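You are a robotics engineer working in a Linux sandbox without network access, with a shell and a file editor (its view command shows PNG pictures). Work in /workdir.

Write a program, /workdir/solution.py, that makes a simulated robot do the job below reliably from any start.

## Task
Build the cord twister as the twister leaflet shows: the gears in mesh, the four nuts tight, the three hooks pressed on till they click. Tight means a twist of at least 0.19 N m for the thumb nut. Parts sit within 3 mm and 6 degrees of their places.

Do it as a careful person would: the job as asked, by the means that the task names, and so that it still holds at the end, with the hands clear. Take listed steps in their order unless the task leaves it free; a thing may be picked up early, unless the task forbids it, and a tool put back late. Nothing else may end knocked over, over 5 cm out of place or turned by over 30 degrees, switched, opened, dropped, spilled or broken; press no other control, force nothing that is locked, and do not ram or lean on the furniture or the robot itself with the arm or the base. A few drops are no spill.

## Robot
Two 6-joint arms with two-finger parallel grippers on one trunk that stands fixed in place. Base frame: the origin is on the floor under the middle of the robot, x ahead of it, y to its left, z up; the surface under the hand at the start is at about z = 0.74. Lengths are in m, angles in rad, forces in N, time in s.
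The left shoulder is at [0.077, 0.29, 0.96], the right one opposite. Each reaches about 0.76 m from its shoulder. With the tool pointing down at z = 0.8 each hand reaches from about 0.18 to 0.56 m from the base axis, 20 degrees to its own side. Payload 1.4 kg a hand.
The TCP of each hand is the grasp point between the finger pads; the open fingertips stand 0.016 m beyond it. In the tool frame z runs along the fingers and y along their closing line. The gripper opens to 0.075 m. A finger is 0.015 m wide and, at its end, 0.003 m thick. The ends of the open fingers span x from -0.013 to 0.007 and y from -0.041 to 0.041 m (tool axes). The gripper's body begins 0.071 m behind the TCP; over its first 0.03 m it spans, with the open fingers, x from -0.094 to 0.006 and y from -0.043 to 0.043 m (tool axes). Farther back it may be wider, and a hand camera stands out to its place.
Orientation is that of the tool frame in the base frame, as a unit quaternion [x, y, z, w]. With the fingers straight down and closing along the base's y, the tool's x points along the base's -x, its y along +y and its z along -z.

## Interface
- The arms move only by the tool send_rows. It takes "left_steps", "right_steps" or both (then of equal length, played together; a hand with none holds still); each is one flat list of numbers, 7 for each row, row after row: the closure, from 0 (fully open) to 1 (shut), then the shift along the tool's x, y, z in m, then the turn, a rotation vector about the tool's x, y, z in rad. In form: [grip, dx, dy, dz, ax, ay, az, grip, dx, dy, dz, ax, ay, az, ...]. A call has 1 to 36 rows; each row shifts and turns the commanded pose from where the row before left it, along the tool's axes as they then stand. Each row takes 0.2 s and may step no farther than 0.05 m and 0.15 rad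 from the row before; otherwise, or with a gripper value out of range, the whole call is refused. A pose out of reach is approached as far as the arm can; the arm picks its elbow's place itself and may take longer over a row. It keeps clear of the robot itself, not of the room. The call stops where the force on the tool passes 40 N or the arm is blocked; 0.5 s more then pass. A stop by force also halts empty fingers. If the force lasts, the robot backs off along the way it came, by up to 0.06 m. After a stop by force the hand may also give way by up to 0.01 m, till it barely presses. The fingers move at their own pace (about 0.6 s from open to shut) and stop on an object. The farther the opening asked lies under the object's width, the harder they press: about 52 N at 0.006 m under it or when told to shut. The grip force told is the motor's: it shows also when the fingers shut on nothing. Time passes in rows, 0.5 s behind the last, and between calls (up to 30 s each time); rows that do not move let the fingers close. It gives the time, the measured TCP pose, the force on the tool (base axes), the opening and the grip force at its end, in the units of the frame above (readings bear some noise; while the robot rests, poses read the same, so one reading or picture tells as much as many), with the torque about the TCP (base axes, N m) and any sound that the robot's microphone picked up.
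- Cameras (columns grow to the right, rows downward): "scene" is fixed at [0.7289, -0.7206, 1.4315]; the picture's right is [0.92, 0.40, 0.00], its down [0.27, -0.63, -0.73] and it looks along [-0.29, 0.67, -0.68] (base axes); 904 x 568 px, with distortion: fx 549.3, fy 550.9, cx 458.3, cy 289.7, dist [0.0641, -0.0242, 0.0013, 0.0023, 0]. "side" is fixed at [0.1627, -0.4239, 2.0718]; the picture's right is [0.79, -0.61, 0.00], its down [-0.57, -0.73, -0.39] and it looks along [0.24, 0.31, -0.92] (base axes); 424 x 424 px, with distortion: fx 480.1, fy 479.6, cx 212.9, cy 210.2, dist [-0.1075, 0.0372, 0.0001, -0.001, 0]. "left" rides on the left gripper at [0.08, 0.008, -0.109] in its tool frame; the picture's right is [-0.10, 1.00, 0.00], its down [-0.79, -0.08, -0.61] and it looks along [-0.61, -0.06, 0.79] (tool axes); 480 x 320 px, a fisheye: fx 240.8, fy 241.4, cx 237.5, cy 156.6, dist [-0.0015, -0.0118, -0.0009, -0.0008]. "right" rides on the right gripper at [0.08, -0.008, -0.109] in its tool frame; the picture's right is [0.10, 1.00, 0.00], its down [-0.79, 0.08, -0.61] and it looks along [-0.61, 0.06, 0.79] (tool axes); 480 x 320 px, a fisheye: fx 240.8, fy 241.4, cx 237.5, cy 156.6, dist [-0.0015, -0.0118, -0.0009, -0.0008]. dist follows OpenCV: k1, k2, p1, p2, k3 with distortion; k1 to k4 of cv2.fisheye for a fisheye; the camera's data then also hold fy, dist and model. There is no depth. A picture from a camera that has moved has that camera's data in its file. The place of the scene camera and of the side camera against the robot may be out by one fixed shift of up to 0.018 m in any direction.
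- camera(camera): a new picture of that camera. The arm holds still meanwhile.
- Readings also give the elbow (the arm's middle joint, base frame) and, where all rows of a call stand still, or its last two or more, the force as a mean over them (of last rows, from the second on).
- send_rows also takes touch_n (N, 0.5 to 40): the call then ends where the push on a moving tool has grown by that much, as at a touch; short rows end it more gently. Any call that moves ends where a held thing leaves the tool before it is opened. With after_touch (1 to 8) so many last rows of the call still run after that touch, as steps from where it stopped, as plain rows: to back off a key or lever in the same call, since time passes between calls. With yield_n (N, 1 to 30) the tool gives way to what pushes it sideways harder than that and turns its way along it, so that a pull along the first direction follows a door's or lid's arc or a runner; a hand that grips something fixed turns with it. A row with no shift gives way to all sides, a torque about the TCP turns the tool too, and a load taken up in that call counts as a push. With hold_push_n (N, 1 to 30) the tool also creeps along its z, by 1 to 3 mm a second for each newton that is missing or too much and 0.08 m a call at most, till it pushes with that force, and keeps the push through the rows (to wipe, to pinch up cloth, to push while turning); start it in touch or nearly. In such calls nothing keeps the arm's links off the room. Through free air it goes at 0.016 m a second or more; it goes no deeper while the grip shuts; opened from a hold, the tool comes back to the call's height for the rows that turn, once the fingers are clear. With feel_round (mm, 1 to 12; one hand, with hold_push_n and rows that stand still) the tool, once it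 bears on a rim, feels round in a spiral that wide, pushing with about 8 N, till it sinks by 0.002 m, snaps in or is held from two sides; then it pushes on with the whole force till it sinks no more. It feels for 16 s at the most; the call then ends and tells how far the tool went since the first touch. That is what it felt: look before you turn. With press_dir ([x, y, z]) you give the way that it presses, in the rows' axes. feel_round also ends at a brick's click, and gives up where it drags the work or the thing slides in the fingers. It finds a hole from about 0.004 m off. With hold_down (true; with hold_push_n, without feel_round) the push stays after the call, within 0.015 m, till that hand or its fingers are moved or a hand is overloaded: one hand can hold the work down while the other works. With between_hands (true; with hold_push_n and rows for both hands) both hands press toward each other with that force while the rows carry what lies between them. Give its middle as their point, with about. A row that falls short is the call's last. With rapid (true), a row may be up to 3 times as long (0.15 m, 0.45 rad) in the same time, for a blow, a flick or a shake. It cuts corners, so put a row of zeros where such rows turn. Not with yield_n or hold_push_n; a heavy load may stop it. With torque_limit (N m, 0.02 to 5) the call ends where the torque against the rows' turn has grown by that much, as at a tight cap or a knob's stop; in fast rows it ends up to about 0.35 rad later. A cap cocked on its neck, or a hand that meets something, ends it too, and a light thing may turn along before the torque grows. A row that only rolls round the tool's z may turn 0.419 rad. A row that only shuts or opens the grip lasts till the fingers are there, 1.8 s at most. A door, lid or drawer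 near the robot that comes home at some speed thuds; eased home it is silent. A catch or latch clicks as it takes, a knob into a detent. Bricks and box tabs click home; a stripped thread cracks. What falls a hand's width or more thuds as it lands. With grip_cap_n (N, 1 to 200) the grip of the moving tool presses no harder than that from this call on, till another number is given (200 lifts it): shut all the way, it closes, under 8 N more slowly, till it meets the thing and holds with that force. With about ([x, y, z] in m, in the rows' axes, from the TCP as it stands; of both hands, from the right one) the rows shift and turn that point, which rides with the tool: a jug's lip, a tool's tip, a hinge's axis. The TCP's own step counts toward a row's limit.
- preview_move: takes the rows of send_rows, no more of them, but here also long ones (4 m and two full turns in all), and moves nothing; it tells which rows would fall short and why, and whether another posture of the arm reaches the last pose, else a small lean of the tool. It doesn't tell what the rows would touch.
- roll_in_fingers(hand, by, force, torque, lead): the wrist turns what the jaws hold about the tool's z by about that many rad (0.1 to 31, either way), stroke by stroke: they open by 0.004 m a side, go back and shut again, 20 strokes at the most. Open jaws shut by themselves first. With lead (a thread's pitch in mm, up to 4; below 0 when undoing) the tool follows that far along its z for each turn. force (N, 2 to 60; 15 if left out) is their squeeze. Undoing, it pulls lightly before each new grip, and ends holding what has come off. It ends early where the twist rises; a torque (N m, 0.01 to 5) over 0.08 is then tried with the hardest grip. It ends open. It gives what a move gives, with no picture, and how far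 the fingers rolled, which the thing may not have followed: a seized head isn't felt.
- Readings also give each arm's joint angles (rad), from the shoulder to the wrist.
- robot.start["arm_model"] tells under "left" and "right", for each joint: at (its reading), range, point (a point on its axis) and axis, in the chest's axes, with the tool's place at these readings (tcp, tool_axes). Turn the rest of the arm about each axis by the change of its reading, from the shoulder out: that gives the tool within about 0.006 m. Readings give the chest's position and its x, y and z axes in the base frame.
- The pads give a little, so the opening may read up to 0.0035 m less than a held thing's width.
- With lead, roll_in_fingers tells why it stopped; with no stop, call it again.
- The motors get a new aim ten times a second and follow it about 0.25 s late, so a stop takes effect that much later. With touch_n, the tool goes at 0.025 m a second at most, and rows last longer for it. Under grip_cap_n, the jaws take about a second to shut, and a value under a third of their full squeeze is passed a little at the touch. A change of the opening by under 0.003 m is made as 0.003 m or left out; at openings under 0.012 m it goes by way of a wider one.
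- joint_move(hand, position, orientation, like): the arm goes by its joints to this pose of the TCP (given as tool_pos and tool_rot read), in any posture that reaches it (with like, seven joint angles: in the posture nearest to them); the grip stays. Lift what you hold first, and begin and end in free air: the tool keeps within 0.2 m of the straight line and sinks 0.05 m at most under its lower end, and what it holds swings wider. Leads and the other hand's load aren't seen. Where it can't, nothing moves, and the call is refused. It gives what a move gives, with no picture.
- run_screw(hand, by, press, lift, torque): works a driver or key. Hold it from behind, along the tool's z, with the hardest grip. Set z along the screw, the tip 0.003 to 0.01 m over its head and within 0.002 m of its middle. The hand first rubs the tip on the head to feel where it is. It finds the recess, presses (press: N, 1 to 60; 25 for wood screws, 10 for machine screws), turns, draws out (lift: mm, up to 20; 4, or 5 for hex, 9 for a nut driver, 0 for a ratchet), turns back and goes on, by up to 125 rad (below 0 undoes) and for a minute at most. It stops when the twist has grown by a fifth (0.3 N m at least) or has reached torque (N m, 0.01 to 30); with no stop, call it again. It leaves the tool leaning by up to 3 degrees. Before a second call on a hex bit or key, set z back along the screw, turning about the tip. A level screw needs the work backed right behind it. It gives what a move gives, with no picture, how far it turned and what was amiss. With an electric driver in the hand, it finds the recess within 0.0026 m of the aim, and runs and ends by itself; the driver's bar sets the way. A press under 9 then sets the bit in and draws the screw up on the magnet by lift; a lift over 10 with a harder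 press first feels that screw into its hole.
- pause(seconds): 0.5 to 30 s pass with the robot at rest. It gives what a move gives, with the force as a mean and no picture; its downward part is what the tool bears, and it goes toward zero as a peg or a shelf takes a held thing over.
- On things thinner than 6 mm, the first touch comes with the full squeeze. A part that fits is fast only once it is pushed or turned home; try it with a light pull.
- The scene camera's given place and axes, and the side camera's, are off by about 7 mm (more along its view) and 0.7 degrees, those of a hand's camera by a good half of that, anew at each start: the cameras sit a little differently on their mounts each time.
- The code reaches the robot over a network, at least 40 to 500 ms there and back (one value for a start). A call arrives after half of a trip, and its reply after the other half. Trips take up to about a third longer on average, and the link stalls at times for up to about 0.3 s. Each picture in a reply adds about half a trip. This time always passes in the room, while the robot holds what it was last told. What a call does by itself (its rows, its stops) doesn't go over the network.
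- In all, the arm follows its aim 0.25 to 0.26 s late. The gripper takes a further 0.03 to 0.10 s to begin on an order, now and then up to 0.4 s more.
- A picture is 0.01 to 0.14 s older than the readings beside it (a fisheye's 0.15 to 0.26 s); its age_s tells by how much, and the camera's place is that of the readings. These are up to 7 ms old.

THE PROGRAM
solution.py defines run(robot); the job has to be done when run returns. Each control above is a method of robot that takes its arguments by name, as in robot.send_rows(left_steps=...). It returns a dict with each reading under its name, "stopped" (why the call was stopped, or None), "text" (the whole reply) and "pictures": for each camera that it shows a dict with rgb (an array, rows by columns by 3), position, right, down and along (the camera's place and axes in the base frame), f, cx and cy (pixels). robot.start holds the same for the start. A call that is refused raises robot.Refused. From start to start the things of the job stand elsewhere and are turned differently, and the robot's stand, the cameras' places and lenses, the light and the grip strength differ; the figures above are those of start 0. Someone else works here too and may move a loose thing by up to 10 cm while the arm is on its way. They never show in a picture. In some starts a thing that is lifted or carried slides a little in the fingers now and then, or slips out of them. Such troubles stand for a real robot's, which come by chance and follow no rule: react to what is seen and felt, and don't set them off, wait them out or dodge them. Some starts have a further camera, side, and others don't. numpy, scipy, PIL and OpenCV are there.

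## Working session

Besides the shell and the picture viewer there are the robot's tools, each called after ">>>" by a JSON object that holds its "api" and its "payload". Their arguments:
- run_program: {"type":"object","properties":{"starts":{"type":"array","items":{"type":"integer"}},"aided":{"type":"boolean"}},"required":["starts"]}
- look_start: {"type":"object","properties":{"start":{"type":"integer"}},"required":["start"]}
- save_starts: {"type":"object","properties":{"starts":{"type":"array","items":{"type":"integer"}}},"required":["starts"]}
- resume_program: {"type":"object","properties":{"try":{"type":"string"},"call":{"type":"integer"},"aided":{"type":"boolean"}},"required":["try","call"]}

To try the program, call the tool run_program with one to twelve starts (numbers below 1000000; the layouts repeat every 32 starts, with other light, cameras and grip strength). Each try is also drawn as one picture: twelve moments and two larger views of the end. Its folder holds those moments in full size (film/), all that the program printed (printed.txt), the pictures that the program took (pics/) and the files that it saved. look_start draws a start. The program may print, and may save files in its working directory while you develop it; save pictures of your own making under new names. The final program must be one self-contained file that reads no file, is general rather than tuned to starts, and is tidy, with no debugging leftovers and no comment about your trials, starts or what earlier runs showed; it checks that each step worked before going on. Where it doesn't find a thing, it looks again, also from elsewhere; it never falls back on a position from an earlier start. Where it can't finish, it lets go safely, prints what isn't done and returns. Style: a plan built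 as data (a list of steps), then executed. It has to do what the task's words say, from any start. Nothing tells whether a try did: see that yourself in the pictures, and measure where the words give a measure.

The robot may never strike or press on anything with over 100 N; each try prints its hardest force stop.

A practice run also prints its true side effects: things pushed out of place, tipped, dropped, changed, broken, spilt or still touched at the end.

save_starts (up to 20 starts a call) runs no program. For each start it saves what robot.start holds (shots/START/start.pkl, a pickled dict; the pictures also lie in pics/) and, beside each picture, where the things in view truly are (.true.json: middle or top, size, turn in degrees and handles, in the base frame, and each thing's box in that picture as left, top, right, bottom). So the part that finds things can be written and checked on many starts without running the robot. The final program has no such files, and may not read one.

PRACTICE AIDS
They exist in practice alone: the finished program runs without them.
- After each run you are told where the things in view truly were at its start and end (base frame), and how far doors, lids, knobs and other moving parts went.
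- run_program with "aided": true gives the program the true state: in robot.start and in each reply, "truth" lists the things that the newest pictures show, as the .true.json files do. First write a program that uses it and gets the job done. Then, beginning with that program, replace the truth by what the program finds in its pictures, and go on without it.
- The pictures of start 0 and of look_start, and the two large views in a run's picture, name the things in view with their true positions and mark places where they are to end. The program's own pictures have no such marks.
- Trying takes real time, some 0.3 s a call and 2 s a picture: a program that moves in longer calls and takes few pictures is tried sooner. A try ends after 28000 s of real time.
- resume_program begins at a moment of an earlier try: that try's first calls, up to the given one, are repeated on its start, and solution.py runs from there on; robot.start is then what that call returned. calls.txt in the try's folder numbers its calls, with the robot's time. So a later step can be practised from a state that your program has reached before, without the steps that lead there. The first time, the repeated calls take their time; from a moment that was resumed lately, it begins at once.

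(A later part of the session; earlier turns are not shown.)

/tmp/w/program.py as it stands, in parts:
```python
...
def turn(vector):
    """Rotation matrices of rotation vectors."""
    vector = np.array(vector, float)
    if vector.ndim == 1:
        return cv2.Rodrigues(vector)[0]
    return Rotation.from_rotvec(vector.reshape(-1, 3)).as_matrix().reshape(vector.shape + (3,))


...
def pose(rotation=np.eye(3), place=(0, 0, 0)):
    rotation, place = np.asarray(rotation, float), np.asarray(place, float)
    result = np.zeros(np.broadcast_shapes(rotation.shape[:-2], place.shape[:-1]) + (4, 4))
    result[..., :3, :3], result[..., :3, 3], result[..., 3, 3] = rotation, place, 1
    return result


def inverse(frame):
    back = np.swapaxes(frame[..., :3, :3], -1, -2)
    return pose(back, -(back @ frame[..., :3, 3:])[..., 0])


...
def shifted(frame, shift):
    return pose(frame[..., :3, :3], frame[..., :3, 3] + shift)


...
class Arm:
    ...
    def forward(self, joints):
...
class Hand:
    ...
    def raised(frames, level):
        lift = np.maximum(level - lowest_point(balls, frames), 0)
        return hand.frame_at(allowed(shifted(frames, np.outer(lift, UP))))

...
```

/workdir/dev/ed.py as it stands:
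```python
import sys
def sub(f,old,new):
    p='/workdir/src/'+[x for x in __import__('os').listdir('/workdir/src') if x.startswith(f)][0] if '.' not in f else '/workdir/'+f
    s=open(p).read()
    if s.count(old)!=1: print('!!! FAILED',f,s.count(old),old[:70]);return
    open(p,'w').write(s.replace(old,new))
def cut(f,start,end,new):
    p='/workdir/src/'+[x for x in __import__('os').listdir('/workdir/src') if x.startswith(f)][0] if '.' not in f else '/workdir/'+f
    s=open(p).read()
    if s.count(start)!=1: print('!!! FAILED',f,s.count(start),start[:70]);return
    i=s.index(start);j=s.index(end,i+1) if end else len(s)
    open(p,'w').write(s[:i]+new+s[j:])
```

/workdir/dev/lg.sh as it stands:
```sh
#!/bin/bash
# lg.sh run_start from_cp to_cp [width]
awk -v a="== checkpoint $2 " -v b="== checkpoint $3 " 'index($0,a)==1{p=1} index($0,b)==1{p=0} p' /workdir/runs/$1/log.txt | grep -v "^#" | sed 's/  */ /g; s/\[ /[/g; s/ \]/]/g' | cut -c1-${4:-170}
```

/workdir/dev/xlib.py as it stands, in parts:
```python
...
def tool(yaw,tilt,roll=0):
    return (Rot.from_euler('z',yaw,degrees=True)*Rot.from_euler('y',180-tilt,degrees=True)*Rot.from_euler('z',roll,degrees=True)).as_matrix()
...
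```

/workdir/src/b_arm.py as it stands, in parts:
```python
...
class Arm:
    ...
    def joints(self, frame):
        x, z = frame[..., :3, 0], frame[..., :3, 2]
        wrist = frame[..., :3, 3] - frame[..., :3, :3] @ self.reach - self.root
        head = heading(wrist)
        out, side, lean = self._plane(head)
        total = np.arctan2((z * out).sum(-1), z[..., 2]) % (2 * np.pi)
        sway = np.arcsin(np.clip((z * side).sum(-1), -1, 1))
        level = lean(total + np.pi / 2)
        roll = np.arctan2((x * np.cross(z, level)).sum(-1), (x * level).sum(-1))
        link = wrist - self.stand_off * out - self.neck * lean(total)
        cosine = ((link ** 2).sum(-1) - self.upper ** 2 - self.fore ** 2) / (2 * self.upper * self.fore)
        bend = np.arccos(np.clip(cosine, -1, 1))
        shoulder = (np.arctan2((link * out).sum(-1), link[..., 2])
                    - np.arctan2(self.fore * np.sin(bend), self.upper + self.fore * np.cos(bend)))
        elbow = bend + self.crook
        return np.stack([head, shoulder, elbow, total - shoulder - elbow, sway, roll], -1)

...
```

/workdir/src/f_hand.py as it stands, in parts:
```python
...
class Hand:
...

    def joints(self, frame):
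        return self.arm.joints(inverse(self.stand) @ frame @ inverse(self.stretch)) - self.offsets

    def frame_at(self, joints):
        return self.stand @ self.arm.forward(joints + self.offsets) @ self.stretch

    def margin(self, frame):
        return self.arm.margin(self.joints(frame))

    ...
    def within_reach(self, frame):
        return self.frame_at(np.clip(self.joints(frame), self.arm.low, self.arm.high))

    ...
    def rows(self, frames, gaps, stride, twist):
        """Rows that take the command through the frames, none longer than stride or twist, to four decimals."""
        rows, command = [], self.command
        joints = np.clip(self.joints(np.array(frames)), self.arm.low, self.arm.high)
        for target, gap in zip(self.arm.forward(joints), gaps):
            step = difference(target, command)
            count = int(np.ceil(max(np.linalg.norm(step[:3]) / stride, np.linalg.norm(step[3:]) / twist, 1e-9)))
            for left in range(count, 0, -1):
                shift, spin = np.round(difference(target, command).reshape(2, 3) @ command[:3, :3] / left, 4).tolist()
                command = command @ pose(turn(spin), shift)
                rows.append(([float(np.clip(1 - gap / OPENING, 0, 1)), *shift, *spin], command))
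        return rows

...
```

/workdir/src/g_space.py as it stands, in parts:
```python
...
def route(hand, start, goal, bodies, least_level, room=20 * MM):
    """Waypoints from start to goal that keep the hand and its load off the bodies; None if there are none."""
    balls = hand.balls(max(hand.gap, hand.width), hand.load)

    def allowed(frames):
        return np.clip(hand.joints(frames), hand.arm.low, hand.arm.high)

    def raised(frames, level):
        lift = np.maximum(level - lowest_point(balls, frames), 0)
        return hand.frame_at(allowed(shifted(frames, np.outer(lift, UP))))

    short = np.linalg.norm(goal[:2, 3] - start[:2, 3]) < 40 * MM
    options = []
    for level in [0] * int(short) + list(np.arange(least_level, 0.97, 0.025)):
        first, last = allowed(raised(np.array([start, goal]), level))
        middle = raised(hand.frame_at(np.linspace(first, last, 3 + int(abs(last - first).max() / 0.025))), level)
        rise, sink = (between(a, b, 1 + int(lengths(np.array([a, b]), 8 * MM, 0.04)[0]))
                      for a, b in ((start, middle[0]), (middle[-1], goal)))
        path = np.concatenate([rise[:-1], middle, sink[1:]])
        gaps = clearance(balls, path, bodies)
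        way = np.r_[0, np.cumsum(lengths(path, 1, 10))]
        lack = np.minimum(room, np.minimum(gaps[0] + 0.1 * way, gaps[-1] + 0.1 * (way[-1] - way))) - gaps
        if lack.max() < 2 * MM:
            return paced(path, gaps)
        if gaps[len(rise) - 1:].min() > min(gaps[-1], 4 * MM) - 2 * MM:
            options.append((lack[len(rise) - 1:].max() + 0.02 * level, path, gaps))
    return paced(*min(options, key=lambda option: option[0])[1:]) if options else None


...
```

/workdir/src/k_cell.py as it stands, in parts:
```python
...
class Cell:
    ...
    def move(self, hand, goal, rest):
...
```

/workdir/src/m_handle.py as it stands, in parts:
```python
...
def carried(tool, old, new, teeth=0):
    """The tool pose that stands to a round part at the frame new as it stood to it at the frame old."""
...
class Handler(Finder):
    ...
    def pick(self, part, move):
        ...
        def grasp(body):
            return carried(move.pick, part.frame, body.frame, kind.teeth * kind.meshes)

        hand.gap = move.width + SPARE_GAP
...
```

```bash
cd /workdir && cat > /tmp/e7.py <<'E'
exec(open('/workdir/dev/ed.py').read())
sub('b_arm','''    def joints(self, frame):
''','''    def joints(self, frame, least_elbow=-np.inf):
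''')
sub('b_arm','bend = np.arccos(np.clip(cosine, -1, 1))','bend = np.maximum(np.arccos(np.clip(cosine, -1, 1)), least_elbow - self.crook)')
sub('f_hand','''    def joints(self, frame):
        return self.arm.joints(inverse(self.stand) @ frame @ inverse(self.stretch)) - self.offsets
''','''    def joints(self, frame, least_elbow=-np.inf):
        own = inverse(self.stand) @ frame @ inverse(self.stretch)
        return self.arm.joints(own, least_elbow + self.offsets[2]) - self.offsets

    def allowed(self, frame):
        """The joints within their ranges that come nearest to the frame; its place matters more than its turn."""
        for _ in range(4):
            wanted = self.joints(frame, self.arm.low[2])
            joints = np.clip(wanted, self.arm.low, self.arm.high)
            if np.allclose(joints, wanted):
                break
            frame = pose(self.frame_at(joints)[..., :3, :3], frame[..., :3, 3])
        return joints
''')
sub('f_hand','return self.frame_at(np.clip(self.joints(frame), self.arm.low, self.arm.high))','return self.frame_at(self.allowed(frame))')
sub('f_hand','''        joints = np.clip(self.joints(np.array(frames)), self.arm.low, self.arm.high)
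        for target, gap in zip(self.arm.forward(joints), gaps):''','''        for target, gap in zip(self.arm.forward(self.allowed(np.array(frames))), gaps):''')
sub('g_space','''    def allowed(frames):
        return np.clip(hand.joints(frames), hand.arm.low, hand.arm.high)

''','')
sub('g_space','return hand.frame_at(allowed(shifted(frames, np.outer(lift, UP))))','return hand.within_reach(shifted(frames, np.outer(lift, UP)))')
sub('g_space','first, last = allowed(raised(','first, last = hand.allowed(raised(')
sub('m_handle','''            return carried(move.pick, part.frame, body.frame, kind.teeth * kind.meshes)
''','''            tool = carried(move.pick, part.frame, body.frame, kind.teeth * kind.meshes)
            return tool if hand.margin(tool) > 0 else pose(move.pick[:3, :3], tool[:3, 3])
''')
E
python /tmp/e7.py; python dev/chk.py; bash dev/lg.sh 040_start78 15 16 150 | grep -v "SIGHT\|CROSS\|LINED\|EASE" | head -60
```

```text
undefined {}
unused []
self.x undefined set()
attrs unused set()
long [] lines 2568
== checkpoint 15 call 563 set nut 3 on real 975 cpu 111 MB 473
 PLAN thumb nut at [480. -192. 755.] spots 0 0.2s -> right cost 0.9 w 25 tilt 35>35 final True to [481. 122. 824.]
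 track110 NUT sc 0.79 sh 1.00 moved [0.7 -1.7 -1.7]mm [0. 0.1 0.]deg sd [1.1 0.6 0.9] at [481.3 -193.2 746.3]
 track111 NUT sc 0.72 sh 1.00 moved [-0.2 -0. 0.1]mm [-0. 0. 0.]deg sd [1. 0.5 0.6] at [481.1 -193.2 746.4]
 track112 NUT sc 0.67 sh 1.00 moved [-0.4 0.4 0.3]mm [-0. 0.1 0.]deg sd [0.9 0.5 0.4] at [480.6 -192.9 746.7]
 INSPECT ov113 sc 0.73 sh 0.69 moved [-0.4 0. -0.5]mm [-0.2 1. -0.4]deg at [7.6 0. 18.1] tilt 1.8 TRUE [2. 2. 0.] tilt 1 yaw 55.0
 INSPECT ov114 sc 0.61 sh 0.70 moved [0.1 0. -0.1]mm [0.3 0.1 0.4]deg at [7.7 0. 17.9] tilt 0.5 TRUE [0. 2. 0.] tilt 1 yaw 85.0
 TAP thumb nut blocked free [0.8 1. -0.9] [0.2 -0.1 0.2] end [1. 0.7 -1.6] tilt 37
 ENTER False [0.2 3.4 -0.7]mm [0.7 -0.9 0.9]deg F [-1.8 -1.9 5.6]
 WATCH True 0.3s dist 231.0 elev 19.0 apart 109.0
 INSPECT ov115 sc 0.63 sh 0.70 moved [0.1 -0. -0.1]mm [0.2 0.2 0.2]deg at [7.7 0. 17.8] tilt 0.5 TRUE [-0. 2. 0.] tilt 2 yaw 85.0
 INSPECT ov116 sc 0.57 sh 0.34 moved [0.1 0.1 0.2]mm [-0. -0. -0.1]deg at [7.8 0.1 18.] tilt 0.2 TRUE [-0. -1. -1.] tilt 2 yaw 85.0
 TAP thumb nut blocked free [0.5 0.2 1.1] [-0.1 -0. -0.1] end [0.6 0.5 -1.6] tilt 37
 ENTER False [0.6 2.4 -0.4]mm [0.7 -1.1 0.6]deg F [0.3 -0.2 6.]
 INSPECT ov117 sc 0.63 sh 0.70 moved [-0.1 0.1 -0.1]mm [-0.1 0.4 -0.3]deg at [7.7 0.2 17.9] tilt 0.2 TRUE [1. 1. -0.] tilt 2 yaw 84.0
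 INSPECT ov118 sc 0.64 sh 0.33 moved [0.1 0. 0.]mm [0. -0. 0.1]deg at [7.8 0.2 17.9] tilt 0.1 TRUE [0. -1. -1.] tilt 2 yaw 84.0
 TAP thumb nut blocked free [0.9 -0.4 0.3] [-0.1 0.3 -0.3] end [0.7 1.6 -1.8] tilt 38
 ENTER False [1.4 3.3 -0.9]mm [0.8 -0.9 0.2]deg F [-1.2 -1.2 8.1]
 INSPECT ov119 sc 0.60 sh 0.70 moved [-0.1 0. -0.1]mm [0.1 0. 0.3]deg at [7.7 0.3 17.8] tilt 0.6 TRUE [0. 2. -1.] tilt 2 yaw 84.0
 INSPECT ov120 sc 0.66 sh 0.32 moved [0.1 -0. -0.1]mm [0. -0.1 -0.1]deg at [7.8 0.2 17.7] tilt 0.4 TRUE [1. -1. -1.] tilt 2 yaw 84.0
 TAP thumb nut blocked free [0.1 -0.1 0.7] [0.3 0.1 -0.2] end [0.4 1. -1.8] tilt 38
 ENTER False [-0.6 2.6 -0.6]mm [0.9 -0.9 0.3]deg F [-0.9 -1.3 7.]
 INSPECT ov121 sc 0.64 sh 0.70 moved [-0. 0.1 -0.]mm [0.1 0.1 0.6]deg at [7.8 0.4 17.7] tilt 1.0 TRUE [0. 1. 0.] tilt 2 yaw 84.0
 INSPECT ov122 sc 0.60 sh 0.34 moved [0.2 0.1 0.3]mm [-0. 0.1 -0.2]deg at [8. 0.5 17.9] tilt 0.5 TRUE [-0. -1. -1.] tilt 2 yaw 84.0
 TAP thumb nut blocked free [0.7 0.7 0.4] [-0. 0.2 -0.2] end [1.1 1.6 -1.8] tilt 38
 ENTER False [3.4 5.2 -1.5]mm [1. -1.6 0.1]deg F [-3.2 -2.5 8.7]
 INSPECT ov123 sc 0.58 sh 0.69 moved [-0.3 -0. -0.2]mm [2.7 0.7 3.4]deg at [7.7 0.5 17.7] tilt 0.1 TRUE [1. 0. -0.] tilt 1 yaw 82.0
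 INSPECT ov124 sc 0.56 sh 0.35 moved [0.1 0.1 0.1]mm [0.1 -0. 0.1]deg at [7.8 0.6 17.8] tilt 0.5 TRUE [1. -2. -1.] tilt 1 yaw 82.0
 TAP thumb nut blocked free [0.4 -0.3 0.2] [-0.7 0.4 -0.3] end [1.2 1.7 -2.] tilt 38
 ENTER False [2.4 2.6 -0.7]mm [0.3 -1.2 0.3]deg F [0. -0.2 4.6]
 INSPECT ov125 sc 0.60 sh 0.68 moved [-0. -0. -0.1]mm [-0.9 0.5 -0.9]deg at [7.8 0.5 17.7] tilt 0.7 TRUE [-0. 1. 0.] tilt 1 yaw 82.0
 INSPECT ov126 sc 0.53 sh 0.34 moved [0.1 0.1 -0.]mm [0. -0.1 -0.]deg at [7.9 0.6 17.7] tilt 1.0 TRUE [0. -2. -1.] tilt 1 yaw 82.0
 TAP thumb nut blocked free [0.1 0.3 -0.5] [-1.1 0.5 -0.5] end [2.2 2. -1.9] tilt 38
 ENTER False [2.7 4.6 -1.3]mm [0.1 -0.6 0.3]deg F [-1.7 -1.5 7.6]
 INSPECT ov127 sc 0.62 sh 0.70 moved [0. -0.2 -0.1]mm [1.4 0.7 1.9]deg at [7.9 0.4 17.5] tilt 1.4 TRUE [1. 0. 1.] tilt 1 yaw 81.0
 INSPECT ov128 sc 0.58 sh 0.34 moved [0.1 0.1 0.]mm [0. -0. -0.]deg at [8.1 0.5 17.5] tilt 1.6 TRUE [1. -2. -0.] tilt 1 yaw 81.0
 TAP thumb nut blocked free [-0.4 0.3 0.8] [-0.1 -0. 0.] end [0.6 0.6 -1.5] tilt 39
 ENTER False [0.9 1.1 -0.5]mm [0.1 -0.8 0.4]deg F [-2. -2. 3.8]
 INSPECT ov129 sc 0.65 sh 0.70 moved [-0.3 -0. -0.2]mm [-0.2 0.2 -0.1]deg at [7.8 0.5 17.3] tilt 0.2 TRUE [1. 0. -0.] tilt 0 yaw 81.0
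 INSPECT ov130 sc 0.55 sh 0.34 moved [0.1 0. -0.]mm [0. -0. -0.]deg at [7.9 0.5 17.3] tilt 0.4 TRUE [-0. -1. -0.] tilt 0 yaw 81.0
 TAP thumb nut blocked free [-0.3 0.2 -0.9] [-0.5 0.2 -0.2] end [2.5 3. -2.4] tilt 40
 ENTER False [2.3 3.8 -0.4]mm [0.3 -0.8 0.6]deg F [-0.3 -0.2 -1.3]
!!! set nut 3 on: the thumb nut does not go into its place
 INSPECT ov131 sc 0.66 sh 0.70 moved [-0.1 -0.1 -0.1]mm [-0.1 0.1 0.2]deg at [7.9 0.4 17.2] tilt 0.5 TRUE [1. 0. 0.] tilt 1 yaw 81.0
 IDENT ov[132, 133] thumb nut at [366. 2. 754.] asked [366. 1. 756.] sc 0.86 tilt 4.0 head 13.0 2.5s TRUE [2. 1. 1.] tilt 0 yaw 78.0
 PLAN thumb nut at [366. 2. 755.] spots 0 0.2s -> left cost 0.4 w 25 tilt 0>0 final True to [481. 122. 824.]
 track134 NUT sc 0.78 sh 1.00 moved [0.3 1.9 1.3]mm [-0.1 -0. 0.]deg sd [0.5 0.6 1.4] at [366.7 3.4 749.3]
 track135 NUT sc 0.77 sh 1.00 moved [0.4 -0.1 -1.6]mm [-0.1 -0.1 -0.]deg sd [0.4 0.6 1.1] at [367.1 3.4 747.7]
 track136 NUT sc 0.73 sh 1.00 moved [0.1 -0.2 0.1]mm [-0. 0. -0.]deg sd [0.4 0.5 0.9] at [367.2 3.2 747.8]
 INSPECT ov137 sc 0.63 sh 0.65 moved [-0.1 -0.1 -0.1]mm [-0.1 0.6 0.8]deg at [0.1 -0.1 21.] tilt 0.5 TRUE [1. 0. 0.] tilt 0 yaw 78.0
 INSPECT ov138 sc 0.66 sh 0.65 moved [0. 0.1 0.]mm [0.1 -0. 3.8]deg at [0.2 -0. 21.] tilt 0.2 TRUE [1. 1. 1.] tilt 0 yaw 8.0
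 TAP thumb nut blocked free [0.1 -0.3 1.8] [-0.1 -0. -0.] end [0.5 0.6 -2.6] tilt 1
 ENTER False [1. -0.8 -0.7]mm [0.1 -0.6 -0.3]deg F [2. -1.9 7.1]
 WATCH True 0.4s dist 322.0 elev 25.0 apart 99.0
 INSPECT ov139 sc 0.66 sh 0.65 moved [0.1 0. -0.1]mm [0.1 -0.2 -0.9]deg at [0.2 0. 20.9] tilt 0.1 TRUE [-1. -0. 0.] tilt 1 yaw 8.0
 INSPECT ov140 sc 0.55 sh 0.62 moved [0.3 0.1 -0.5]mm [-0. -0.1 -0.3]deg at [0.6 0.1 20.3] tilt 0.3 TRUE [2. -0. -0.] tilt 1 yaw 8.0
 TAP thumb nut IN free [0.4 -0.6 1.9] [0.3 0.1 -0.] end [-0.8 -0.1 -7.1] tilt 0
 ENTER True [-0.8 -0.1 -5.6]mm [0.3 0.3 -0.1]deg F [-0.8 0.8 0.1]
 SLID True [-0.9 0.2 6.1]mm [0.4 0.3 -0.1]deg rest 6.2
 GAUGE ov141 thumb nut True h 6.6 sc 0.78/ 0.54 TRUE [2. 1. 0.] tilt 0 yaw 8.0
```

```bash
cd /workdir && ls && cat solution.py && wc -l src/*.py && cat build.py
```

```text
__pycache__
bak
build.py
dev
kin0.py
mont.py
pics
runs
shots
solution.py
src
start0
truthlib.py
v
LIMIT=3700
SKIP=lambda n:n.startswith('tighten') and n[-1]!='4123'[START%4]
exec(open('/workdir/dev/h.py').read())
   120 src/a_head.py
    61 src/b_arm.py
   122 src/c_shape.py
    64 src/d_parts.py
   197 src/e_vision.py
   318 src/f_hand.py
    77 src/g_space.py
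    84 src/h_calibrate.py
   223 src/i_grasp.py
   223 src/j_find.py
   170 src/k_cell.py
   116 src/l_finder.py
   173 src/m_handle.py
   188 src/n_push.py
   381 src/o_build.py
    51 src/z_plan.py
  2568 total
import glob
src=''.join(open(f).read() for f in sorted(glob.glob('/workdir/src/*.py')))
import re
src=re.sub(r'\n+(# -{20,})',r'\n\n\n\1',src)
open('/workdir/solution.py','w').write(src)
print(src.count('\n'),'lines')
```

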